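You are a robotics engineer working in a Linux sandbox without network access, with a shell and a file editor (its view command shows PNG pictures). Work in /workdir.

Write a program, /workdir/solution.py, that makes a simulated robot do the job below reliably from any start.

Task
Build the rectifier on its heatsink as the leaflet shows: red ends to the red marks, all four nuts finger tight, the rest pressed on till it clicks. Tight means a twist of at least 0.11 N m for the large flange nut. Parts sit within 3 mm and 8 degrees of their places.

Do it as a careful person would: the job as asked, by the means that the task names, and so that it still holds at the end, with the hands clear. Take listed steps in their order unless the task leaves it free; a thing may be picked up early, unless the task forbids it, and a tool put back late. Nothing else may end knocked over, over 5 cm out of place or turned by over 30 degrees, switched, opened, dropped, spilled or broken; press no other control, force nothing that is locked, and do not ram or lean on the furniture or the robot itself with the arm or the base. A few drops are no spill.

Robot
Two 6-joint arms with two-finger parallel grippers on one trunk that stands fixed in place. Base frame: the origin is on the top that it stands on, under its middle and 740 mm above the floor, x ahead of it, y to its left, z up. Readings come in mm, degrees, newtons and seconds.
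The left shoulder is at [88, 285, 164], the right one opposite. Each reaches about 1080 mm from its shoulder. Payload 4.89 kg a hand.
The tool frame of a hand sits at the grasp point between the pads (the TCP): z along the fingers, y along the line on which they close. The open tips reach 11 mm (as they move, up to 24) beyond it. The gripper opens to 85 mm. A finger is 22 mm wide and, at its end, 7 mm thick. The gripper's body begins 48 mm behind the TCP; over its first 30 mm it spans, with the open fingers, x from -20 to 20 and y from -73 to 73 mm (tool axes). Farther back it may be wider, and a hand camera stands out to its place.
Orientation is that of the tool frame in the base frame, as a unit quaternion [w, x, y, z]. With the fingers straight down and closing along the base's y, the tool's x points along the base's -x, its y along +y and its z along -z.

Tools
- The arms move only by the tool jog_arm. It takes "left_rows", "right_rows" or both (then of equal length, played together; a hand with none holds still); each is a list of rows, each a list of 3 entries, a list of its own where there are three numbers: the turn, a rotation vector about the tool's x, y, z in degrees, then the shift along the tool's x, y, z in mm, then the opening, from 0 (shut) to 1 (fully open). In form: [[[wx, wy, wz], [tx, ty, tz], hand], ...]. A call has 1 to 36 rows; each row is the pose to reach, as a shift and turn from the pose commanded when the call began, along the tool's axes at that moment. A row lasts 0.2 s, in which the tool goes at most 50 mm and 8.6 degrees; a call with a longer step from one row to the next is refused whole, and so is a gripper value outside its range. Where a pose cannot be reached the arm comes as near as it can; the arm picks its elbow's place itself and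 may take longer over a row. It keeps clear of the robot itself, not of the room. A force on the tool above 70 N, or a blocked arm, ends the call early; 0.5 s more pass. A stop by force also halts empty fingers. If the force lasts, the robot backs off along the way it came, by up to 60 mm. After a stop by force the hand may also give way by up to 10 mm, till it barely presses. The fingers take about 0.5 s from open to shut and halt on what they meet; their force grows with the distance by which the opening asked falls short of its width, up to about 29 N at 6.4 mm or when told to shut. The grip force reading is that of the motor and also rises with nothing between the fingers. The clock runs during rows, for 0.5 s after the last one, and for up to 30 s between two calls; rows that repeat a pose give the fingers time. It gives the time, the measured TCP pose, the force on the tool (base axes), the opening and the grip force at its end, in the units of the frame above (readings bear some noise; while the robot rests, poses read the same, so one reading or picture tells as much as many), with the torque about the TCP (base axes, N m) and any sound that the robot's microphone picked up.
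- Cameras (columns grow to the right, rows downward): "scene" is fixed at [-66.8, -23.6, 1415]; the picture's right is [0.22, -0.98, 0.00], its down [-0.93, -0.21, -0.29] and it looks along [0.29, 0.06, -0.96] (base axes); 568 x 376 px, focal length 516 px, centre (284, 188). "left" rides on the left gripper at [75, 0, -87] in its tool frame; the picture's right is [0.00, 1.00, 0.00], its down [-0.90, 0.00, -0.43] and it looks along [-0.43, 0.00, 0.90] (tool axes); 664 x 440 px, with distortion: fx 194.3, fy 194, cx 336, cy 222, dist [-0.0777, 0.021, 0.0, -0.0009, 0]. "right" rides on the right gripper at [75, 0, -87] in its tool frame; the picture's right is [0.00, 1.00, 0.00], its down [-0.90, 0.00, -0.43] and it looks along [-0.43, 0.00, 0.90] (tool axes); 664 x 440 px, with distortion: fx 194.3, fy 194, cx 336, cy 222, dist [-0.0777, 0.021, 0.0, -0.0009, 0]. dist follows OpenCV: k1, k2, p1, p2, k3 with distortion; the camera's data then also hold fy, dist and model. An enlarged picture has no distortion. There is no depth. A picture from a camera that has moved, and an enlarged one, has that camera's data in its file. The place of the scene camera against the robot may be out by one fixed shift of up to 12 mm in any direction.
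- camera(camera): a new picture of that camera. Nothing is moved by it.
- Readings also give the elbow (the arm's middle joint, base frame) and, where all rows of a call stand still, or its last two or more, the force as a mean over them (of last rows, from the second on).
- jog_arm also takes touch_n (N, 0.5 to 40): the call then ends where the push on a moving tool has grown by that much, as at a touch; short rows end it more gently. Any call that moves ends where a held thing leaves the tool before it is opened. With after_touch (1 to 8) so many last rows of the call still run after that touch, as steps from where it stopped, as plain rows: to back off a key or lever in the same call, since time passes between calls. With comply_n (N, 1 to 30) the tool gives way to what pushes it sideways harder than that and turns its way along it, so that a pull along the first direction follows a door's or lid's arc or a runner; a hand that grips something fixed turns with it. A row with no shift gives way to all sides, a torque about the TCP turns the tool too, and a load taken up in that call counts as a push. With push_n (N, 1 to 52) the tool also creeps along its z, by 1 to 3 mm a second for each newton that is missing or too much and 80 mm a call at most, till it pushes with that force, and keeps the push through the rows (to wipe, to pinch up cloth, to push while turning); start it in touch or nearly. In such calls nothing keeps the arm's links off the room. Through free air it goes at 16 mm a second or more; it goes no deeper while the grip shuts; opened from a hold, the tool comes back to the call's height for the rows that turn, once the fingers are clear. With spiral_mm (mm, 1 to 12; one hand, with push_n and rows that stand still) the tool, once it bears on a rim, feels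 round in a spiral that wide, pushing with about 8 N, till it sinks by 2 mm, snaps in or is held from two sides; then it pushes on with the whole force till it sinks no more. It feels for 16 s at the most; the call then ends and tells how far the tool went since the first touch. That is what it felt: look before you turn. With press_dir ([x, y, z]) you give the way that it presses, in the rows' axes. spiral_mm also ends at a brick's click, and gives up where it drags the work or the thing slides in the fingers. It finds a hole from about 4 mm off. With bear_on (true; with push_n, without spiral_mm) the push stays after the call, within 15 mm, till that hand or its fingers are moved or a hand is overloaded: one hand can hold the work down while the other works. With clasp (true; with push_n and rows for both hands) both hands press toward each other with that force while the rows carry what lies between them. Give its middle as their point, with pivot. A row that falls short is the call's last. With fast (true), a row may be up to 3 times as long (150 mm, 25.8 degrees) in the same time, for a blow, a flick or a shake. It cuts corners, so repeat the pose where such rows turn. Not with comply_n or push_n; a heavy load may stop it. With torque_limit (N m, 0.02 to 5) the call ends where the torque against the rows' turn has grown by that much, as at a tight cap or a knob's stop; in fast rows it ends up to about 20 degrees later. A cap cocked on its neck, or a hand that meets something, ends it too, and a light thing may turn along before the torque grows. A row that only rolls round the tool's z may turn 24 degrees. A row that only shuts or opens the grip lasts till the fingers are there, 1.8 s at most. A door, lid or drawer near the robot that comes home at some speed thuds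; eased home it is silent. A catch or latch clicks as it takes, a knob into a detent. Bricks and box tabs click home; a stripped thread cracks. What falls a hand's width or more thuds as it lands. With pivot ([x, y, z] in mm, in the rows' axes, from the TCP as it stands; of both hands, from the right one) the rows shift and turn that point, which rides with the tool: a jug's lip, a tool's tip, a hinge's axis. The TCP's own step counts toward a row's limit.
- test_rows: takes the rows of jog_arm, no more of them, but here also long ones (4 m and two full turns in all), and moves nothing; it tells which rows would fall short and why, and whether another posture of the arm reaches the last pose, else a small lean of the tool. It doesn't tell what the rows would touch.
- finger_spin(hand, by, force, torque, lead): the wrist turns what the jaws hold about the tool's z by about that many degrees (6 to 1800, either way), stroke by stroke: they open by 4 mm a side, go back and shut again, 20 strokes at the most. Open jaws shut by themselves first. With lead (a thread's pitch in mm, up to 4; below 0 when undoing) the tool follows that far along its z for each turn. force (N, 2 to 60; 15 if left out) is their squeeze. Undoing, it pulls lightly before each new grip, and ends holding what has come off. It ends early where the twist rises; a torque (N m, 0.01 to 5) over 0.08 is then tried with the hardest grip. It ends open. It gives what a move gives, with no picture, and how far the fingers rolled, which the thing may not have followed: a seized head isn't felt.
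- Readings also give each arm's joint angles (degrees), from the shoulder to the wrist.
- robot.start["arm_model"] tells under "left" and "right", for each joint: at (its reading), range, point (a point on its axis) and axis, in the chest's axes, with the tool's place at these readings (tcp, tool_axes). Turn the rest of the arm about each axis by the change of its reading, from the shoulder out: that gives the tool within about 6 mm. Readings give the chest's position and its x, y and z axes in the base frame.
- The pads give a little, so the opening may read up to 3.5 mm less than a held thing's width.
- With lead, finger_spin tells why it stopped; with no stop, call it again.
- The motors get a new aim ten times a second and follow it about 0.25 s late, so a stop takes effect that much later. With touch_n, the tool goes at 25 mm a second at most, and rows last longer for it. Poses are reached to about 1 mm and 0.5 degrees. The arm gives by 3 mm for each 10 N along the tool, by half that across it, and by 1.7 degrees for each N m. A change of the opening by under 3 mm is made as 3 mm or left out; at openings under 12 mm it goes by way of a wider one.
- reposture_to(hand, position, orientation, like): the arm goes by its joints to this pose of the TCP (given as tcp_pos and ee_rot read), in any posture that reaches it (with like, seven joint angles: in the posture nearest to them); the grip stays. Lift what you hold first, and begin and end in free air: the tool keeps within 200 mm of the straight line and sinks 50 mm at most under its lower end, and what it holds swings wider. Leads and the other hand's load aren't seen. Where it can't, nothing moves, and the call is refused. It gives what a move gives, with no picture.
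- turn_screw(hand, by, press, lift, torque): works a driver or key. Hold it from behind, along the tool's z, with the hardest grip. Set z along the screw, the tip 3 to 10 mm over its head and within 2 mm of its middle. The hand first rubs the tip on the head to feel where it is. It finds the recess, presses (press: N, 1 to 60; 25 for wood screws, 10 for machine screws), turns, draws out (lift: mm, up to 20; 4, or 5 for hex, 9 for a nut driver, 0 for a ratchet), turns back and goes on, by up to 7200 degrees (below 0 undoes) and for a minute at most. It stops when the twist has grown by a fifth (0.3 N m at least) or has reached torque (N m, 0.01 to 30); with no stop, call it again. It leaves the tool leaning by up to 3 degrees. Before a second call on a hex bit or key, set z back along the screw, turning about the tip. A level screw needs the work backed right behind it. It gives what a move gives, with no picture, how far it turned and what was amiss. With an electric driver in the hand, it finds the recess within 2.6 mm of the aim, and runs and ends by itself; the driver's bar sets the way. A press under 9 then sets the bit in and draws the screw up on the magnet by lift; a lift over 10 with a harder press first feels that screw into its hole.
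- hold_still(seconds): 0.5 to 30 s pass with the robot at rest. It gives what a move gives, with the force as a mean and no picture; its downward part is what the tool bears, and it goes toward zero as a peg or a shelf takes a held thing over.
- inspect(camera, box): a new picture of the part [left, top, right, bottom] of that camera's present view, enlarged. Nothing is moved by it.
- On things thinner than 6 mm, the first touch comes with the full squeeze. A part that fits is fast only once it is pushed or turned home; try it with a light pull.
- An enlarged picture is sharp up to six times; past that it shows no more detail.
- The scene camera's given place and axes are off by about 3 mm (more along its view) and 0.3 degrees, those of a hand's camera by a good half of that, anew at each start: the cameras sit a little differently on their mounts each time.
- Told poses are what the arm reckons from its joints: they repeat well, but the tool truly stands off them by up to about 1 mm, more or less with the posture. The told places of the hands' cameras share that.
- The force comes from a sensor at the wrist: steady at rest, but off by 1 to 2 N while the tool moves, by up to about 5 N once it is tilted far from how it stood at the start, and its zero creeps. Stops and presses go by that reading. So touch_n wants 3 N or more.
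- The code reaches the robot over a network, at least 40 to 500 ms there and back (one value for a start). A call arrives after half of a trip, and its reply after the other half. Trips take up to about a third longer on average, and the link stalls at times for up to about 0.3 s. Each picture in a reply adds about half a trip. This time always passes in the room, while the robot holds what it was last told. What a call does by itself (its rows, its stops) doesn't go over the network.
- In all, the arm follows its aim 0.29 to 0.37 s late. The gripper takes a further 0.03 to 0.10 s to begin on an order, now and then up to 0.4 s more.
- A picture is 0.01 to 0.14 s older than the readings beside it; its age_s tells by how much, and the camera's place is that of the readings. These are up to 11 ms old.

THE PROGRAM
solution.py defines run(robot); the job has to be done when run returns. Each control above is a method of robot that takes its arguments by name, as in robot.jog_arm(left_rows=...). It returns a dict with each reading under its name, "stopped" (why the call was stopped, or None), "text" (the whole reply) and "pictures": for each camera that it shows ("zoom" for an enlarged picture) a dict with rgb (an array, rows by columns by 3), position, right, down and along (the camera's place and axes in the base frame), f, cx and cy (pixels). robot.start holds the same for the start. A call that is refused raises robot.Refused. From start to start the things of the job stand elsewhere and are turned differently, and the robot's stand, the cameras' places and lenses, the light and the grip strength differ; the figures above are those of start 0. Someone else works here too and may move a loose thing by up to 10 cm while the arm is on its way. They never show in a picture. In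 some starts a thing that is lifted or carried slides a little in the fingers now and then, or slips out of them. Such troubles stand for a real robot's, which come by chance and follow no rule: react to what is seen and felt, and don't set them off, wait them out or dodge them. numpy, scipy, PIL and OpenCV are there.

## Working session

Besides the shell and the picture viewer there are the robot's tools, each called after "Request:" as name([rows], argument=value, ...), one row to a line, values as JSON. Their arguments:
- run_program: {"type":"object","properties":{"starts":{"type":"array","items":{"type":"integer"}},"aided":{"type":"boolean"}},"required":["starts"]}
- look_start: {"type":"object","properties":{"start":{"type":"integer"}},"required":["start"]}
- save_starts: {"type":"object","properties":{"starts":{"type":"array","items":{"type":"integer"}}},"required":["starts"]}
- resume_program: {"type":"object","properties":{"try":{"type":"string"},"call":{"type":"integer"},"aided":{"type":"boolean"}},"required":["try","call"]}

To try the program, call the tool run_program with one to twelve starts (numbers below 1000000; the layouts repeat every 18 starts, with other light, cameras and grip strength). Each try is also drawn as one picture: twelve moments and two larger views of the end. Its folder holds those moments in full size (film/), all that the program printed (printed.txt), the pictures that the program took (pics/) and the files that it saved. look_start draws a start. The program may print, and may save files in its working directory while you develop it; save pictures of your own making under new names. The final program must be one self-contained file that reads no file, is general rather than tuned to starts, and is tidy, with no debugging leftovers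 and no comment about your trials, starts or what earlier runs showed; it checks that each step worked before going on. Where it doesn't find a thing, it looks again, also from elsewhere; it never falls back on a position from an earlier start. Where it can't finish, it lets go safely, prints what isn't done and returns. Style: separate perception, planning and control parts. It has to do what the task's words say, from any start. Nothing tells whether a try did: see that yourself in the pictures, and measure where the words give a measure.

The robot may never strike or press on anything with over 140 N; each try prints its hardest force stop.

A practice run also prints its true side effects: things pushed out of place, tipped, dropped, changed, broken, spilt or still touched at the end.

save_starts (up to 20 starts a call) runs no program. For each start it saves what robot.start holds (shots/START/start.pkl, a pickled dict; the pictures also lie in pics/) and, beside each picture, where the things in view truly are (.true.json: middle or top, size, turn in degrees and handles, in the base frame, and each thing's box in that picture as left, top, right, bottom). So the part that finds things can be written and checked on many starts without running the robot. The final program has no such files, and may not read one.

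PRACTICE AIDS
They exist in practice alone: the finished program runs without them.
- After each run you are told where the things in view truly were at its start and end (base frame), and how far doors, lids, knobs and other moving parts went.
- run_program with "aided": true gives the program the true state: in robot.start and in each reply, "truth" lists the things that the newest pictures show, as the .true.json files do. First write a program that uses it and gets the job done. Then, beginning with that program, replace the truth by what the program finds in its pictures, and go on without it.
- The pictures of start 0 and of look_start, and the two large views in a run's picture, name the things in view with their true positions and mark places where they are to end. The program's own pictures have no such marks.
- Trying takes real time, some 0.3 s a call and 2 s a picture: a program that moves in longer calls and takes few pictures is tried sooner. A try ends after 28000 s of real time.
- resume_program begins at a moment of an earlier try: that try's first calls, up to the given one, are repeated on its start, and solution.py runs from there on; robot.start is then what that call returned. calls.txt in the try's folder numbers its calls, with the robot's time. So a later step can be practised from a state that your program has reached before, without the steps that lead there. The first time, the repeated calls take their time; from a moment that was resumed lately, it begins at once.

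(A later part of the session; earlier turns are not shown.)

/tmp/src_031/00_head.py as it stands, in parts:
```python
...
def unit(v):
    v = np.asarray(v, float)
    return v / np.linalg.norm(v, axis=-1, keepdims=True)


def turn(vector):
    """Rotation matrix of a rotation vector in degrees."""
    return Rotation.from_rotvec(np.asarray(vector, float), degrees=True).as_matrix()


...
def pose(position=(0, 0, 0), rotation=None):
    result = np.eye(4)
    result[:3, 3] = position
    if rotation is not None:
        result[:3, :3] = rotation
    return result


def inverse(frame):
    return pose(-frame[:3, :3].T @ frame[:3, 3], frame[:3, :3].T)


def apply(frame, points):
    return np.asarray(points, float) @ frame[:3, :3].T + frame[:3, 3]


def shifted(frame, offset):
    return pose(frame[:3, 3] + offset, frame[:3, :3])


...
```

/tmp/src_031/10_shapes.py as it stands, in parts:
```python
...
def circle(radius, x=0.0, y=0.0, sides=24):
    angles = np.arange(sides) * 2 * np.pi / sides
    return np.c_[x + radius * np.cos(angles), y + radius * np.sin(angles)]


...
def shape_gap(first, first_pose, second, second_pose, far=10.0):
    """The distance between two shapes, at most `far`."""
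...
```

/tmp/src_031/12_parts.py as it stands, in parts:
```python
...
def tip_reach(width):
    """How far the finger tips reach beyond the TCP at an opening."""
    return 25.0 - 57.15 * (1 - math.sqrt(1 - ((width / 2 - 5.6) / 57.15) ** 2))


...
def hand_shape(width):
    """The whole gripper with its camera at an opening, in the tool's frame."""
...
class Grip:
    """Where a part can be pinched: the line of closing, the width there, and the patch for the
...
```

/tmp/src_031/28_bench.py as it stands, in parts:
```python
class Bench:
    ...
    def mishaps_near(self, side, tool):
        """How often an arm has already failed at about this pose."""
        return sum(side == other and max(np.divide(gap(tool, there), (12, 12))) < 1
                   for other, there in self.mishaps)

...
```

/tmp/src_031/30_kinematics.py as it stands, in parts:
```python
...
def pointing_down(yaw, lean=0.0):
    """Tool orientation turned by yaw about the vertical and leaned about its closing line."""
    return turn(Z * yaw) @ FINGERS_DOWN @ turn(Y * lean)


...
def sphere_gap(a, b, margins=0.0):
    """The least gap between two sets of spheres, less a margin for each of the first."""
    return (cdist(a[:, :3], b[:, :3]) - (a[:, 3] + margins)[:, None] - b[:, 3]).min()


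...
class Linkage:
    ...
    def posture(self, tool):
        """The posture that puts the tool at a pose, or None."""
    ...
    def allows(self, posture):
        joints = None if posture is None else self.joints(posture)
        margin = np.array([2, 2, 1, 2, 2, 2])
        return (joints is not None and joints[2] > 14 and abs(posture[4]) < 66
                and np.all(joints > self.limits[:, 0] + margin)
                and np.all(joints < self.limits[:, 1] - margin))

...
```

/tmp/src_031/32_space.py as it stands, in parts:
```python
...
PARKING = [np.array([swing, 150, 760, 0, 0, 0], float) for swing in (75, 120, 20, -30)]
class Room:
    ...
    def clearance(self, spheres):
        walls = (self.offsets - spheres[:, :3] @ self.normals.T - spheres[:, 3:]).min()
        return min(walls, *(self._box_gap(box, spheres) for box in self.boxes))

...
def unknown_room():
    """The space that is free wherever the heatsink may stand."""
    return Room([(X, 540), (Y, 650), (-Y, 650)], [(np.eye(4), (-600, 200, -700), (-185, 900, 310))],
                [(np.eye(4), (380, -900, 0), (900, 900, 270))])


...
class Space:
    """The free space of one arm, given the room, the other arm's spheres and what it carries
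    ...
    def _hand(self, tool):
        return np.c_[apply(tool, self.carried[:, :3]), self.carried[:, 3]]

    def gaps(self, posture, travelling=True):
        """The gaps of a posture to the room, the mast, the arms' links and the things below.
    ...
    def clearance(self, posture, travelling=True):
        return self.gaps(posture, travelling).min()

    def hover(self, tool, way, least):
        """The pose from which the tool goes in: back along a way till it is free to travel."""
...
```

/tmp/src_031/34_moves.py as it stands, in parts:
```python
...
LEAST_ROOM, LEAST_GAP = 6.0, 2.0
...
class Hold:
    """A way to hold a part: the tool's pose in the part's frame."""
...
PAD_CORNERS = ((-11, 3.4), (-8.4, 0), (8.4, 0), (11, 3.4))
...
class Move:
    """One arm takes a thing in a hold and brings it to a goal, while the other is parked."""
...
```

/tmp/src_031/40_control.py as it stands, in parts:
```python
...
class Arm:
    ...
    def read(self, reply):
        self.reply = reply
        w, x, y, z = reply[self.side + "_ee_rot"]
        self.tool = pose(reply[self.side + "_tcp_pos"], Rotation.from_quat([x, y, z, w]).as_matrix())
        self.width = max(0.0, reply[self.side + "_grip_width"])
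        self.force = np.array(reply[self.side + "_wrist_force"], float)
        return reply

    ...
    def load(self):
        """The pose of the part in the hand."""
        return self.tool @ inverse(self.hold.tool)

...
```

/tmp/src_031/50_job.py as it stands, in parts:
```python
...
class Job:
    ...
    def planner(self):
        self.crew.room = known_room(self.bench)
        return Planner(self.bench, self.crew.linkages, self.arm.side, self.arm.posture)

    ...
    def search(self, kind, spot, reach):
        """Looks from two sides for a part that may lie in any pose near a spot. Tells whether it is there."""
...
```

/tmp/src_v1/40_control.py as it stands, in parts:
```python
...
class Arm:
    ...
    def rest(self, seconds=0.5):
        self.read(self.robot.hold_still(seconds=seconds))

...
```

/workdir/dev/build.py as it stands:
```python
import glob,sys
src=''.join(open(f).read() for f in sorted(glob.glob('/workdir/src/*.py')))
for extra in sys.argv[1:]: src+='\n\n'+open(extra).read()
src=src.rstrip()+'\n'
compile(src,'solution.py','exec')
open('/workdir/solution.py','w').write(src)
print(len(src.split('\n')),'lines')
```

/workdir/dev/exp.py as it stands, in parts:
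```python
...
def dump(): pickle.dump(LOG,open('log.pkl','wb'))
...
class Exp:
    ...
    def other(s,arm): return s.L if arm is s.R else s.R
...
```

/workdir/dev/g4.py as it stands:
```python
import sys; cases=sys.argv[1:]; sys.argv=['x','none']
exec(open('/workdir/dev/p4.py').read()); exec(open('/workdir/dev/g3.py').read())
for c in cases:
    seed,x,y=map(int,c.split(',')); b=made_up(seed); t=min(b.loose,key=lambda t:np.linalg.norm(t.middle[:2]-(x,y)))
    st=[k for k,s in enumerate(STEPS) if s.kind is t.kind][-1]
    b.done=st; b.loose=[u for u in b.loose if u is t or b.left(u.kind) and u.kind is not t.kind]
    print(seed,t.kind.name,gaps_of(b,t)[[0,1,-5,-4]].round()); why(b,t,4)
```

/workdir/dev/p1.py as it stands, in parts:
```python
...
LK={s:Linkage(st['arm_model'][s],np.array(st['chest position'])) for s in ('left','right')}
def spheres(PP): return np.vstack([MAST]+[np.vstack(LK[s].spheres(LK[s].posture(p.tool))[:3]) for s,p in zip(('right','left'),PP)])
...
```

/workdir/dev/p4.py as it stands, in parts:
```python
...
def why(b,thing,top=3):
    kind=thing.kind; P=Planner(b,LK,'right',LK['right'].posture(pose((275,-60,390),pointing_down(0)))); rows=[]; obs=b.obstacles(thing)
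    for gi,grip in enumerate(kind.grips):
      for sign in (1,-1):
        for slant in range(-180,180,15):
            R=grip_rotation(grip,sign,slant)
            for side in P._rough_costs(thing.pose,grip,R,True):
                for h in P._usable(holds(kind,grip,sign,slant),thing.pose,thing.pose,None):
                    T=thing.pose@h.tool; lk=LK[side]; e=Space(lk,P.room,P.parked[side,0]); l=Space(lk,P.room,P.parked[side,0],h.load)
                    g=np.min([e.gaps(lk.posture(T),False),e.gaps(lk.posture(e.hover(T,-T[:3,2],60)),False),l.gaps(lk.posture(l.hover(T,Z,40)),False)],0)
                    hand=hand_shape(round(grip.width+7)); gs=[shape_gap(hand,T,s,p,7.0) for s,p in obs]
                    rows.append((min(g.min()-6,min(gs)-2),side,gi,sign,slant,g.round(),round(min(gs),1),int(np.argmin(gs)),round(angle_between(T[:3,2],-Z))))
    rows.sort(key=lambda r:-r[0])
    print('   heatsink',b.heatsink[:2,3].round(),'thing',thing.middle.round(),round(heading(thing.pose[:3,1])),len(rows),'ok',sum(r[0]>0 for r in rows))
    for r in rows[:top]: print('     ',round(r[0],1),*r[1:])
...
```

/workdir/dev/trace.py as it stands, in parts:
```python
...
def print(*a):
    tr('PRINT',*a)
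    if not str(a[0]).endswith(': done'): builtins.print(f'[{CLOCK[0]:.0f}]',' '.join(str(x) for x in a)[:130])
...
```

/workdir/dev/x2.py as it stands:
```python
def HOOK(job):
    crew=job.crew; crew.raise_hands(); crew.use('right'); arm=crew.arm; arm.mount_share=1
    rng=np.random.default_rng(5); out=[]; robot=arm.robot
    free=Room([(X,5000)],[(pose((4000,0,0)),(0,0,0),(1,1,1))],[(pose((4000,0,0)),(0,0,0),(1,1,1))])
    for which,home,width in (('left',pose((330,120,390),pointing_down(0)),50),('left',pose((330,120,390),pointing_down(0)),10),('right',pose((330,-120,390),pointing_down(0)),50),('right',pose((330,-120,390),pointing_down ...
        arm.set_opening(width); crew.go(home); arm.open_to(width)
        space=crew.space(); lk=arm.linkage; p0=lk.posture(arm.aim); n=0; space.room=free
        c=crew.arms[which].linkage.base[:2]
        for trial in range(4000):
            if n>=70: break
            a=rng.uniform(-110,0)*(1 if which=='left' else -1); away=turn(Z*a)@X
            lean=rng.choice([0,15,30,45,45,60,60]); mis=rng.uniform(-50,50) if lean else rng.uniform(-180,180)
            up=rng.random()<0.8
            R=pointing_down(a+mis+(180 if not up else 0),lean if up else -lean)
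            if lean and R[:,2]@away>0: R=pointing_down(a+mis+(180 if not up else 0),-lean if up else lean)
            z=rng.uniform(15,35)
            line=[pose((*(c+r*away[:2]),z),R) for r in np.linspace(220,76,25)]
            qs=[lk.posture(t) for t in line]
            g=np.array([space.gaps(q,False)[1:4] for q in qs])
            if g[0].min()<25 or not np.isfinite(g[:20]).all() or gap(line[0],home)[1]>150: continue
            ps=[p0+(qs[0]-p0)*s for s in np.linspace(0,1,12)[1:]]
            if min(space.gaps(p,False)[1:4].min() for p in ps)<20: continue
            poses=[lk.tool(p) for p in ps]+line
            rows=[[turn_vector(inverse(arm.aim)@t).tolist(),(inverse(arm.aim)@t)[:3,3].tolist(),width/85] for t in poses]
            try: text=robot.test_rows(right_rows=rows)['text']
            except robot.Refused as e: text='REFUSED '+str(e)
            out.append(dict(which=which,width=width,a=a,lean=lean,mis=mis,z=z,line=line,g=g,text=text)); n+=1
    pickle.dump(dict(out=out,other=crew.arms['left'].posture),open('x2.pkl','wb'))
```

View /workdir/v/a.png

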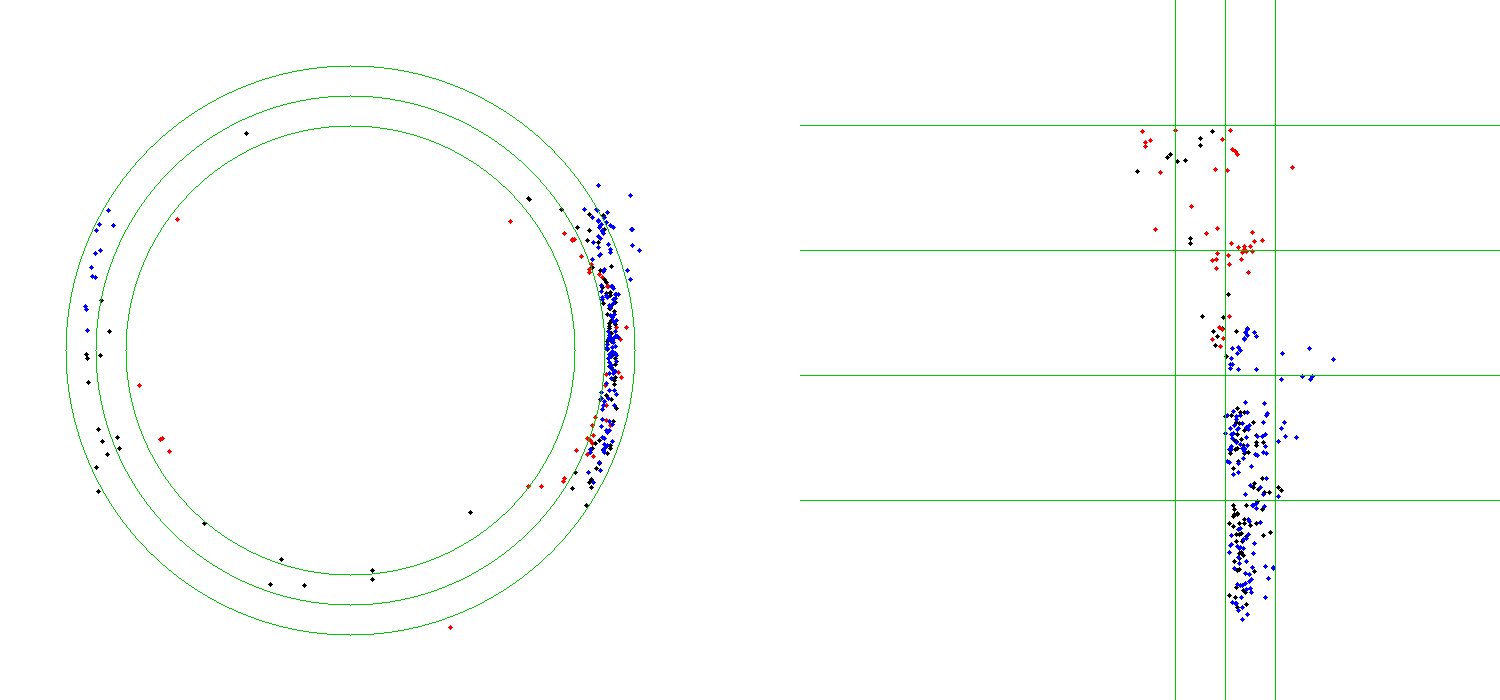

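```bash
cd /workdir; cat > dev/g8.py <<'E'
exec(open('/workdir/dev/lib.py').read())
from scipy.optimize import least_squares
B=pickle.load(open('/workdir/dev/b3.pkl','rb'))
def feats(h): return np.array([apply(inverse(b['T']),np.array([60,420 if b['which']=='left' else -420,h])) for b in B])
body=np.array(['body' in b['why'] for b in B]); own=np.array([b['which']=='right' for b in B])
def model(p):
    a,b,z0,z1,R,h=p; P=feats(h)
    d=np.c_[np.abs(P[:,0])-a,np.abs(P[:,1])-b,np.maximum(z0-P[:,2],P[:,2]-z1)]
    return np.linalg.norm(np.maximum(d,0),axis=1)-R
for name,sel in (('left body',body&~own),('own body',body&own),('all body',body)):
    r=least_squares(lambda p:model(p)[sel],[40,50,-80,20,135,164],loss='soft_l1',f_scale=1.5); e=model(r.x)
    print(name,r.x.round(1),np.percentile(e[sel],[0,5,25,50,75,95,100]).round(1),'arm',np.percentile(e[~body],[0,25,50,75,100]).round(1))
for b,x in zip(B,e):
    if abs(x)>5: print(b['which'],b['why'][-9:],'lean',b['lean'],'mis',round(b['mis']),'a',round(b['a']),'z',round(b['z']),'r',round(b['r']),'U' if b['up']>0 else 'D',round(x,1),b['width'])
E
python3 dev/g8.py
```

```text
left body [-24.4  13.    5.5  31.4 231.  200.7] [-7.6 -5.1 -2.3 -0.1  2.2  7.9 19. ] arm [-5.8  7.9 15.4 24.6 41.8]
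own body [-717.9  -47.3 -115.2   59.5  898.5  168.9] [-9.9 -5.9 -2.8 -0.   2.1  8.2 21.8] arm [-79.4 -26.3 -12.8  -5.2   7.3]
all body [-11.3  18.3  -0.9   3.9 276.8 267.7] [-9.8 -6.7 -2.5 -0.   2.8 10.2 24.4] arm [-9.2  2.7  9.4 16.8 33.3]
left other arm lean 0 mis 6 a -21 z 16 r 172 D 33.3 50
left ot's body lean 45 mis 6 a -36 z 33 r 114 U -5.4 50
left ot's body lean 0 mis 65 a -103 z 20 r 160 D 12.1 50
left ot's body lean 60 mis -48 a -12 z 15 r 120 U 8.1 50
left other arm lean 30 mis -26 a -22 z 31 r 120 U -5.8 50
left ot's body lean 30 mis -26 a -54 z 34 r 124 U -6.4 50
left other arm lean 15 mis 6 a -66 z 30 r 150 U 11.8 50
left ot's body lean 45 mis 42 a -41 z 35 r 131 U -5.3 50
left other arm lean 15 mis 20 a -55 z 16 r 149 U 20.6 50
left other arm lean 15 mis 39 a -86 z 22 r 140 U 6.9 50
left other arm lean 15 mis -6 a -78 z 16 r 152 U 24.5 50
left other arm lean 0 mis -17 a -55 z 25 r 174 D 25.2 50
left other arm lean 0 mis 151 a -93 z 22 r 138 D 5.1 50
left other arm lean 0 mis 155 a -103 z 20 r 140 D 8.7 50
left other arm lean 0 mis 141 a -57 z 16 r 137 D 8.1 50
left other arm lean 15 mis -17 a -32 z 23 r 147 U 14.2 50
left other arm lean 15 mis 29 a -35 z 24 r 144 U 9.4 50
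left ot's body lean 45 mis -20 a -38 z 16 r 110 U 5.8 50
left other arm lean 15 mis -17 a -22 z 27 r 147 U 10.8 50
left other arm lean 15 mis -6 a -4 z 22 r 147 U 16.7 50
left other arm lean 0 mis 20 a -24 z 20 r 169 D 25.6 50
left other arm lean 15 mis 45 a -38 z 17 r 130 U 5.5 50
left ot's body lean 60 mis -49 a -32 z 17 r 124 D 7.9 50
left ot's body lean 30 mis -33 a -1 z 30 r 120 D -6.5 50
left ot's body lean 30 mis -30 a -14 z 28 r 116 D -5.5 50
left other arm lean 0 mis 12 a -19 z 26 r 175 D 26.0 50
left other arm lean 15 mis 21 a -83 z 23 r 151 U 14.9 50
left other arm lean 15 mis -19 a -8 z 23 r 145 U 12.7 50
left ot's body lean 45 mis -16 a -26 z 31 r 111 U -6.9 10
left ot's body lean 0 mis 109 a -48 z 16 r 165 D 16.2 10
left ot's body lean 60 mis -37 a -17 z 31 r 116 D -6.8 10
left ot's body lean 15 mis -48 a -27 z 34 r 134 U -7.8 10
left other arm lean 30 mis 34 a -15 z 33 r 119 U -9.2 10
left other arm lean 15 mis -3 a -33 z 19 r 148 U 19.8 10
left other arm lean 15 mis 7 a -53 z 17 r 149 U 21.6 10
left other arm lean 0 mis 155 a -72 z 21 r 138 D 7.0 10
left other arm lean 0 mis -19 a -35 z 32 r 171 D 16.9 10
left other arm lean 0 mis -26 a -69 z 32 r 166 D 12.8 10
left ot's body lean 30 mis -48 a -32 z 30 r 127 U -5.5 10
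left other arm lean 30 mis 12 a -19 z 15 r 113 U 7.4 10
left other arm lean 15 mis 25 a -8 z 28 r 143 U 6.1 10
left other arm lean 0 mis 37 a -90 z 16 r 150 D 15.1 10
left ot's body lean 45 mis -39 a -7 z 30 r 116 U -7.0 10
left other arm lean 0 mis 21 a -59 z 24 r 173 D 24.4 10
left ot's body lean 60 mis -31 a -30 z 32 r 118 D -5.7 10
left other arm lean 15 mis 28 a -87 z 26 r 149 U 9.9 10
left ot's body lean 0 mis 101 a -45 z 22 r 160 D 7.4 10
left other arm lean 15 mis 19 a -32 z 22 r 147 U 14.6 10
left ot's body lean 15 mis -49 a -50 z 32 r 134 U -6.5 10
left other arm lean 0 mis -110 a -108 z 31 r 197 D 22.6 10
left ot's body lean 45 mis -44 a -23 z 33 r 117 U -9.8 10
left ot's body lean 60 mis -44 a -35 z 15 r 115 U 6.4 10
left ot's body lean 0 mis 54 a -38 z 32 r 135 D -9.5 10
left ot's body lean 60 mis 35 a -25 z 31 r 114 U -7.2 10
left ot's body lean 45 mis -22 a -10 z 28 r 110 U -5.2 10
right ot's body lean 45 mis 41 a 71 z 34 r 125 U -7.1 50
right ot's body lean 30 mis -4 a 50 z 15 r 121 U 11.9 50
right ot's body lean 60 mis -45 a 74 z 15 r 120 U 8.3 50
right ot's body lean 45 mis -39 a 20 z 21 r 132 U 7.9 50
right ot's body lean 30 mis -27 a 49 z 27 r 155 U 14.8 50
right ot's body lean 45 mis 40 a 37 z 20 r 124 D 5.4 50
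right ot's body lean 30 mis -30 a 74 z 29 r 160 U 15.5 50
right ot's body lean 30 mis -30 a 96 z 27 r 160 U 17.0 50
right ot's body lean 45 mis -18 a 34 z 31 r 110 U -7.0 50
right ot's body lean 30 mis 23 a 83 z 19 r 128 U 9.4 50
right ot's body lean 45 mis -17 a 44 z 35 r 119 U -6.6 50
right ot's body lean 30 mis -9 a 49 z 20 r 122 U 8.0 50
right ot's body lean 30 mis -4 a 33 z 17 r 121 U 10.1 50
right ot's body lean 30 mis -26 a 82 z 15 r 152 U 23.4 50
right ot's body lean 30 mis -20 a 3 z 20 r 141 U 15.2 10
right ot's body lean 30 mis -21 a 46 z 30 r 146 U 8.9 10
right ot's body lean 45 mis -33 a 78 z 19 r 120 U 5.4 10
right ot's body lean 30 mis 4 a 66 z 19 r 122 U 8.7 10
right ot's body lean 30 mis -38 a 87 z 22 r 169 U 24.4 10
right ot's body lean 60 mis -37 a 75 z 32 r 119 U -5.9 10
right ot's body lean 45 mis 16 a 78 z 26 r 104 U -5.4 10
right ot's body lean 60 mis -22 a 27 z 28 r 107 U -5.1 10
right ot's body lean 45 mis -31 a 16 z 32 r 121 U -5.7 10
right ot's body lean 60 mis -23 a 83 z 28 r 108 U -5.2 10
right ot's body lean 45 mis -42 a 17 z 25 r 138 U 6.9 10
right ot's body lean 30 mis 23 a 59 z 21 r 126 D 6.2 10
right ot's body lean 45 mis 21 a 72 z 30 r 111 U -6.3 10
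right ot's body lean 45 mis -1 a 84 z 32 r 110 U -6.4 10
right ot's body lean 30 mis -4 a 39 z 16 r 121 U 11.4 10
right ot's body lean 45 mis 36 a 29 z 30 r 114 U -7.0 10
right ot's body lean 45 mis -39 a 45 z 18 r 131 U 10.3 10
right ot's body lean 45 mis -48 a 75 z 29 r 148 U 6.6 10
right ot's body lean 30 mis 29 a 37 z 22 r 132 U 7.0 10
right ot's body lean 45 mis -1 a 84 z 32 r 111 U -5.8 10
right ot's body lean 45 mis 35 a 9 z 34 r 119 U -8.9 10
right ot's body lean 60 mis -33 a 22 z 31 r 111 U -8.1 10
right ot's body lean 45 mis 8 a 73 z 35 r 116 U -6.6 10
right ot's body lean 45 mis -39 a 73 z 18 r 131 U 10.5 10
```

```bash
cd /workdir; python3 - <<'E'
s=open('dev/p4.py').read()
s=s.replace("l.gaps(lk.posture(l.hover(T,Z,40)),False)],0)","l.gaps(lk.posture(l.hover(T,-T[:3,2],40)),False)],0)")
open('dev/p4.py','w').write(s)
E
python3 dev/g4.py 1002,215,386 1034,95,318 1035,79,308 1042,128,328 1046,233,374 1050,161,-380 1053,430,641 2025,439,641 2043,183,450 2045,152,-368 2068,124,-319 | grep -v heatsink | awk '/^[0-9]/{print;n=0;next} n<2{print;n++}'
```

```text
1002 black sleeved link [ 8. 75. 80. 96.]
      -18.7 left 1 1 -45 [188. 170. -13. 317.  53.] 4.3 7 45
      -18.7 left 1 -1 45 [188. 170. -13. 317.  53.] 7.0 0 45
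1034 current sensor [80. 80. 80. 86.]
      -18.0 left 1 1 -45 [251. 172. -12. 336.  -2.] -2.5 0 45
      -18.0 right 1 1 -45 [183.  97. 140. -12.  -2.] -2.5 0 45
1035 current sensor [ 80.  80.  80. 102.]
      -0.5 left 0 -1 -30 [178.  85.   6. 397.  53.] 7.0 0 30
      -0.5 right 0 1 30 [266.  30. 107.   6.  53.] 7.0 0 30
1042 diode module [60. 80. 80. 92.]
      0.8 left 1 1 45 [168. 172.   7. 329.  22.] 7.0 0 45
      0.8 right 1 1 45 [179. 107. 141.   7.  22.] 7.0 0 45
1046 red sleeved link [ 67.  80.  80. 117.]
      1.8 left 1 1 -45 [168. 169.   8. 321.  53.] 7.0 0 45
      1.8 left 1 -1 45 [168. 169.   8. 321.  53.] 7.0 0 45
1050 current sensor [80. 80. 80. 90.]
      -14.4 right 0 -1 -30 [194. 125.  -8. 263.  53.] 7.0 0 30
      -14.4 left 0 1 30 [ 44.  60. 128.  -8.  53.] 7.0 0 30
1053 black sleeved link [ 55.  80.  22. 420.]
      -2.9 left 1 1 15 [ 49. 211.  50. 392.   9.] -0.9 6 15
      -4.8 left 1 1 15 [ 47. 210.  50. 391.  10.] -2.8 6 15
2025 black sleeved link [ 76.  80.  72. 375.]
      -0.7 left 0 -1 -30 [ 39. 202.  54. 389.  13.] 1.3 6 30
      -0.9 left 0 1 15 [ 49. 217.  72. 401.   5.] 5.0 6 15
2043 red sleeved link [42. 14. 80. 89.]
      -10.6 left 0 1 45 [253. 312.  -5. 395.  22.] 7.0 0 45
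      -10.6 left 0 -1 -45 [253. 312.  -5. 395.  22.] 7.0 0 45
2045 large flange nut [80. 80. 80. 97.]
      -8.2 right 3 1 45 [217. 170.  -2. 320.  53.] 7.0 0 45
      -8.2 right 3 -1 -45 [217. 170.  -2. 320.  53.] -6.0 13 45
2068 large flange nut [ 80.  80.  80. 111.]
      1.2 left 2 1 45 [ 69. 105. 141.   7.  40.] 7.0 0 45
      1.2 left 2 -1 -45 [ 69. 105. 141.   7.  40.] 7.0 0 45
```

```bash
cd /workdir; sed -e 's/lean=rng.choice(\[0,15,30,45,45,60,60\])/lean=rng.uniform(10,65)/' -e 's/z=rng.uniform(15,35)/z=rng.uniform(12,50) if rng.random()<0.4 else rng.uniform(50,160)/' -e 's/np.linspace(220,76,25)/np.linspace(244,76,25)/' -e 's/n>=70/n>=100/' -e 's/default_rng(5)/default_rng(6)/' -e 's/np.isfinite(g\[:20\])/np.isfinite(g[:17])/' dev/x2.py > dev/x3.py; python3 dev/build.py dev/trace.py dev/x3.py
```

```text
2881 lines
```

Request:
run_program(starts=[1])

```text
start 1: the program ran to its end; ended at 164 s after 409 calls; force stops 0; side effects: none; picture: runs/033_start1/film.png
truly, at the start (base frame, mm): red sleeved link middle [450.0, 380.0, 21.0], turned -165.0 degrees; black sleeved link middle [460.0, 41.0, 21.0], turned -52.0 degrees; diode module middle [164.0, -39.0, 18.0], turned 166.0 degrees; large flange nut middle [316.0, -302.0, 6.0], turned 135.0 degrees; large flange nut middle [383.0, -271.0, 6.0], turned 64.0 degrees; diode module middle [273.0, 334.0, 18.0], turned -24.0 degrees; large flange nut middle [308.0, 171.0, 6.0], turned 85.0 degrees; large flange nut middle [476.0, -224.0, 6.0], turned 20.0 degrees; terminal boot middle [357.0, -179.0, 14.0], turned -108.0 degrees; current sensor middle [159.0, -273.0, 9.0], turned -101.0 degrees; thermal switch middle [264.0, -257.0, 10.0], turned -146.0 degrees; snubber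 capacitor middle [217.0, -295.0, 13.0], turned -173.0 degrees; leaflet middle [629.0, 3.0, 133.0], turned -90.0 degrees; link rest middle [410.0, 260.0, 7.0], turned -90.0 degrees; finned heatsink middle [315.0, 25.0, 33.0], turned -90.0 degrees
truly, at the end (base frame, mm): red sleeved link middle [450.0, 380.0, 21.0], turned -165.0 degrees; black sleeved link middle [460.0, 41.0, 21.0], turned -52.0 degrees; diode module middle [164.0, -39.0, 18.0], turned 166.0 degrees; large flange nut middle [316.0, -302.0, 6.0], turned 135.0 degrees; large flange nut middle [383.0, -271.0, 6.0], turned 64.0 degrees; diode module middle [273.0, 334.0, 18.0], turned -24.0 degrees; large flange nut middle [308.0, 171.0, 6.0], turned 85.0 degrees; large flange nut middle [476.0, -224.0, 6.0], turned 20.0 degrees; terminal boot middle [357.0, -179.0, 14.0], turned -108.0 degrees; current sensor middle [159.0, -273.0, 9.0], turned -101.0 degrees; thermal switch middle [264.0, -257.0, 10.0], turned -146.0 degrees; snubber capacitor middle [217.0, -295.0, 13.0], turned -173.0 degrees; finned heatsink middle [315.0, 25.0, 33.0], turned -90.0 degrees; leaflet middle [629.0, 3.0, 133.0], turned -90.0 degrees
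```

```bash
cd /workdir; cat > dev/g9.py <<'E'
exec(open('/workdir/dev/lib.py').read())
from scipy.optimize import least_squares
B=pickle.load(open('/workdir/dev/b3.pkl','rb'))
O=pickle.load(open('/workdir/runs/033_start1/x2.pkl','rb'))['out']; rs=np.linspace(244,76,25)
import collections; C=collections.Counter()
for o in O:
    m=re.search(r'short: rows? (\d+).*?\(row (\d+): (.*?); short by ([\d.]+) mm and ([\d.]+)',o['text'])
    C[m and m.group(3)]+=1
    if not m or 'joint' in m.group(3): continue
    k=int(m.group(1))-12
    if k<1: continue
    away=turn(Z*o['a'])@X; T=shifted(o['line'][k],away*float(m.group(4)))
    B.append(dict(o,r=rs[k]+float(m.group(4)),T=T,why=m.group(3),up=T[2,0]))
print(C); pickle.dump(B,open('/workdir/dev/b4.pkl','wb'))
im=np.full((900,1500,3),255,np.uint8)
for b in B:
    if abs(b['mis'])>30: continue
    col=cv2.applyColorMap(np.uint8([[b['lean']*3.9]]),cv2.COLORMAP_JET)[0,0,::-1].tolist()
    off=0 if b['which']=='left' else 750
    p=(int(off+(b['r']-70)*5),int(880-b['z']*5))
    if 'body' in b['why']: cv2.circle(im,p,5,col,-1 if b['up']>0 else 2)
    else: cv2.drawMarker(im,p,col,cv2.MARKER_CROSS if b['up']>0 else cv2.MARKER_TILTED_CROSS,10,2)
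for off in (0,750):
    for r in (100,150,200): cv2.line(im,(off+(r-70)*5,0),(off+(r-70)*5,900),(200,200,200))
for z in (0,50,100,150): cv2.line(im,(0,880-z*5),(1500,880-z*5),(200,200,200))
Image.fromarray(im).save('/workdir/v/a.png')
E
python3 dev/g9.py
```

```text
Counter({"the arm would meet the robot's body": 285, 'the arm would meet the other arm': 115})
```

View /workdir/v/a.png

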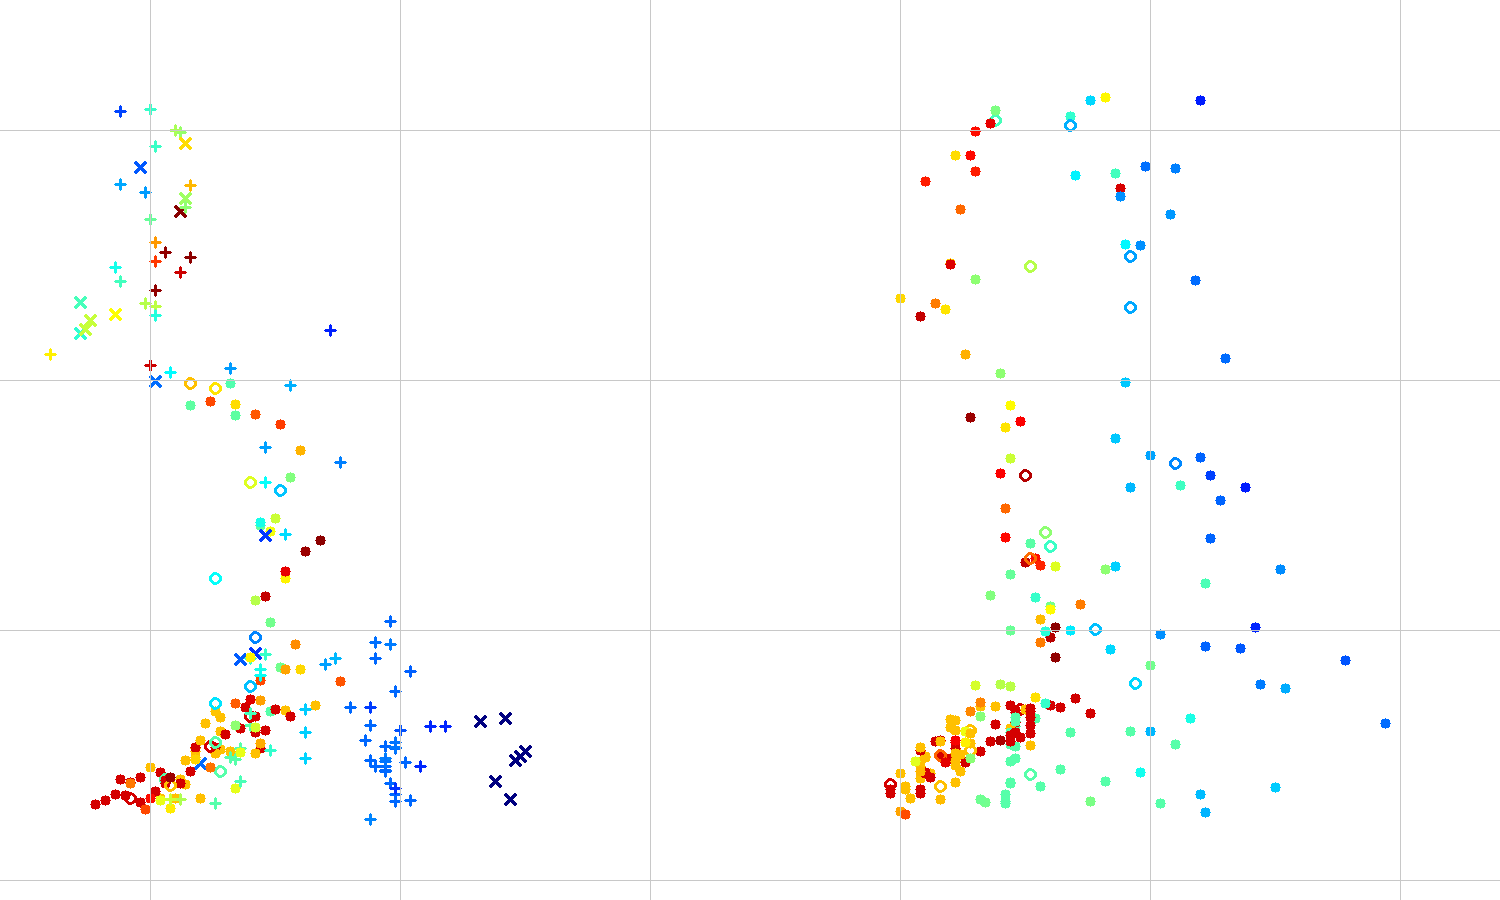

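```bash
cd /workdir; cat > dev/g10.py <<'E'
__name__='x'; exec(open('/workdir/dev/p1.py').read())
B=pickle.load(open('/workdir/dev/b4.pkl','rb')); lk=LK['right']; other=np.vstack(LK['left'].spheres(PARKING[0]))
S=Space(lk,unknown_room(),other); rest=[];H=[];old=[]
for b in B:
    q=lk.posture(b['T'])
    if not lk.allows(q): b['skip']=1; continue
    upper,fore,wrist,_=lk.spheres(q); hand=S._hand(b['T']); outer=np.vstack([upper[5:],fore,wrist])
    rest.append(min(sphere_gap(wrist,upper[2:])-27,sphere_gap(hand,upper[2:],S.margins),sphere_gap(hand,fore)+10,sphere_gap(outer,other)-27,sphere_gap(hand,other[2:],S.margins),sphere_gap(hand,np.vstack([upper[:2],other[:2]]))))
    h=hand.copy(); h[:,:2]-=LK[b['which']].base[:2]; H.append(h); old.append(S.gaps(q,False)[1:4].min())
B=[b for b in B if 'skip' not in b]; H=np.array(H); rest=np.array(rest); old=np.array(old)
low=np.array([b['z']<50 for b in B]); steep=np.array([b['lean']>=28 for b in B])
P=[0,5,25,50,75,95,100]
print('old',np.percentile(old[low&steep],P).round(),np.percentile(old[~low],P).round())
print('rest',np.percentile(rest[low&steep],P).round())
for R in (70,74,78,82):
  for z in (52,58,64,70):
    d=np.hypot(np.hypot(H[...,0],H[...,1])-(R-10),H[...,2]-z)-10-H[...,3]-S.margins
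    g=np.minimum(d.min(1),rest); print(R,z,np.percentile(g[low&steep],P).round(),np.percentile(g[~low],P).round(),np.percentile(g[low&~steep],P).round())
E
python3 dev/g10.py
```

```text
old [-35. -28. -19. -11.  -5.   4.   7.] [-45. -34. -20. -10.  -3.   3.   8.]
rest [-18.  -7.   0.   4.   9.  15.  21.]
70 52 [-18. -12.  -8.  -3.   1.   6.  12.] [-45. -34. -20. -10.  -3.   5.  11.] [-26. -17.  -6.  -1.   2.   6.   9.]
70 58 [-18.  -9.  -4.  -1.   3.   8.  14.] [-45. -34. -20. -10.  -3.   5.  11.] [-26. -17.  -6.  -1.   2.   6.   9.]
70 64 [-18.  -7.  -1.   2.   5.  11.  16.] [-45. -34. -20. -10.  -3.   5.  11.] [-26. -17.  -6.  -1.   2.   6.   9.]
70 70 [-18.  -7.   0.   4.   8.  14.  19.] [-45. -34. -20. -10.  -2.   5.  13.] [-26. -17.  -6.  -1.   2.   6.   9.]
74 52 [-18. -15. -10.  -7.  -2.   4.   8.] [-45. -34. -20. -10.  -3.   3.   8.] [-26. -17.  -6.  -2.   1.   6.   9.]
74 58 [-18. -11.  -7.  -4.   1.   5.  10.] [-45. -34. -20. -10.  -3.   3.   7.] [-26. -17.  -6.  -2.   1.   6.   9.]
74 64 [-18.  -9.  -4.  -0.   3.   7.  13.] [-45. -34. -20. -10.  -3.   3.   7.] [-26. -17.  -6.  -1.   1.   6.   9.]
74 70 [-18.  -7.  -1.   3.   6.  10.  15.] [-45. -34. -20. -10.  -3.   3.   9.] [-26. -17.  -6.  -1.   2.   6.   9.]
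78 52 [-21. -17. -13. -10.  -5.   3.   5.] [-45. -34. -20. -11.  -4.   0.   6.] [-26. -17.  -8.  -3.   1.   6.   8.]
78 58 [-18. -14. -10.  -6.  -2.   4.   6.] [-45. -34. -20. -11.  -4.  -0.   6.] [-26. -17.  -7.  -3.   1.   6.   8.]
78 64 [-18. -11.  -6.  -3.   0.   4.   9.] [-45. -34. -20. -11.  -5.   0.   6.] [-26. -17.  -6.  -3.   1.   6.   8.]
78 70 [-18.  -9.  -3.   1.   3.   7.  12.] [-45. -34. -20. -11.  -5.   0.   6.] [-26. -17.  -6.  -2.   1.   6.   8.]
82 52 [-24. -20. -16. -13.  -8.   1.   5.] [-45. -34. -20. -12.  -5.  -1.   6.] [-26. -19. -11.  -3.   1.   6.   8.]
82 58 [-20. -16. -12.  -9.  -5.   2.   5.] [-45. -34. -20. -12.  -6.  -1.   6.] [-26. -18.  -9.  -3.   1.   6.   8.]
82 64 [-18. -13.  -9.  -5.  -2.   3.   5.] [-45. -34. -20. -12.  -7.  -1.   6.] [-27. -17.  -8.  -3.   1.   6.   8.]
82 70 [-18. -12.  -6.  -2.   1.   4.   8.] [-45. -34. -20. -12.  -7.  -1.   6.] [-27. -18.  -7.  -3.   1.   6.   8.]
```

```bash
cd /workdir; cat dev/ed.py; cat > src/35_drag.py <<'E'
DRAG_WAY = 72.0
OWN_SLACK = np.array([0, 0, 14, 14, 0])


def touches(thing):
    """Holds that only set the shut finger tips on a face of a thing that looks up."""
    shape, back, points = thing.kind.shape, inverse(thing.pose), []
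    for solid in shape.solids:
        for plane, face in zip(solid.planes, solid.faces):
            corners = solid.points[face]
            middle, sides = corners.mean(0), (corners + np.roll(corners, 1, 0)) / 2
            if thing.pose[2, :3] @ plane[:3] > 0.85 and np.linalg.norm(sides - middle, axis=1).min() > 3:
                points += [middle, *(middle + 0.7 * (sides[::len(face) // 6 + 1] - middle))]
    for point, lean, yaw in itertools.product(points, (0, 25, 50), range(0, 360, 30)):
        rotation = pointing_down(yaw, -lean)
        tips = np.array([(x, 0, tip_reach(0) - behind) for x, behind in PAD_CORNERS]) @ rotation.T
        tool = pose(apply(thing.pose, point) - tips[tips[:, 2] < tips[:, 2].min() + 0.1].mean(0), rotation)
        if shape_gap(hand_shape(0), shifted(tool, Z * 2), shape, thing.pose, 1.0) > 0.5:
            yield Hold(thing.kind, Grip(X, 0, point, 0, 0), back @ tool, lean / 12)


def ways_out(planner, thing, obstacles):
    """The three shifts along which a thing can slide that give it most room, each with a cost."""
    shape, bench = thing.kind.shape, planner.bench
    feet = [(0, 0), *(linkage.base[:2] for linkage in planner.linkages.values())]

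    def room(shift, far):
        return min(shape_gap(shape, shifted(thing.pose, shift + Z * 3), *other, far) for other in obstacles)

    ways, needed = [], room(np.zeros(3), 4.0) - 0.5
    for way in np.c_[circle(DRAG_WAY, sides=16), np.zeros(16)]:
        odds = bench.odds[np.linalg.norm(bench.cells - thing.middle - way, axis=1).argmin()]
        if odds == 1 and all(room(way * share, 4.0) > needed for share in np.arange(1, 9) / 8):
            to_feet = cdist((thing.hull + way)[:, :2], feet).min() - 130
            ways.append((-(room(way, 50.0) + min(to_feet, 50) * 2) / 10, way))
    return sorted(ways, key=lambda pair: pair[0])[:3]


def touch_cost(planner, side, parking, tool, obstacles):
    """The cost of having the shut hand at a pose, or inf. It may come nearer than usual to the
    robot's own links: the arm itself stops short where that is too near."""
    linkage = planner.linkages[side]
    space = Space(linkage, planner.room, planner.parked[side, parking])
    gaps = space.gaps(linkage.posture(tool), False)
    if ((gaps + OWN_SLACK).min() < LEAST_ROOM or planner.bench.mishaps_near(side, tool)
            or space.clearance(linkage.posture(space.hover(tool, -tool[:3, 2], 60)), False) < LEAST_ROOM
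            or min(shape_gap(hand_shape(0), tool, *other, 5.0) for other in obstacles) < LEAST_GAP):
        return math.inf
    return max(0.0, 20 - gaps.min()) / 2 + 2 * (side != planner.active) + abs(linkage.posture(tool)[5]) / 90


def plan_drag(planner, thing):
    """For a thing that can't be taken: a move that draws it to where there is more room, or None."""
    obstacles, options = planner.bench.obstacles(thing), []
    ways = ways_out(planner, thing, obstacles)
    for hold in touches(thing) if ways else ():
        lead = thing.pose[:3, :3] @ (hold.grip.middle - thing.kind.shape.centroid) * (1, 1, 0)
        options += [(cost + hold.cost + np.linalg.norm(lead - max(0, lead @ unit(way)) * unit(way)) / 15, hold, way)
                    for cost, way in ways]
    best = None
    for parking in range(len(PARKING)):
        start = functools.lru_cache(maxsize=None)(
            lambda side, hold: touch_cost(planner, side, parking, thing.pose @ hold.tool, obstacles))
        for (least, hold, way), side in itertools.product(sorted(options, key=lambda o: o[0]), planner.linkages):
            if least < (best.cost if best else math.inf) and least + start(side, hold) < (best.cost if best else math.inf):
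                cost = least + start(side, hold) + max(
                    touch_cost(planner, side, parking, shifted(thing.pose @ hold.tool, way * share), obstacles)
                    for share in (0.33, 0.66, 1)) / 2
                if cost < (best.cost if best else math.inf):
                    best = Move(side, parking, hold, 0, shifted(thing.pose, way), cost, False)
        if best:
            break
    return best


E
python3 - <<'E'
exec(open('/workdir/dev/lib.py').read())
for l in (-30,30): print(l, pointing_down(0,l))
E
```

```text
def sub(f,a,b,n=1):
    p='/workdir/src/'+f if not f.startswith('dev/') else '/workdir/'+f
    s=open(p).read(); assert s.count(a)==n,(f,a,s.count(a)); open(p,'w').write(s.replace(a,b))
def between(f,a,b,new):
    p='/workdir/src/'+f if not f.startswith('dev/') else '/workdir/'+f
    s=open(p).read(); assert s.count(a)==1,(f,a,s.count(a)); i=s.index(a); j=s.index(b,i+1) if b else len(s)
    open(p,'w').write(s[:i]+new+s[j:])
-30 [[-0.87  0.    0.5 ]
 [ 0.    1.    0.  ]
 [-0.5   0.   -0.87]]
30 [[-0.87  0.   -0.5 ]
 [ 0.    1.    0.  ]
 [ 0.5   0.   -0.87]]
```

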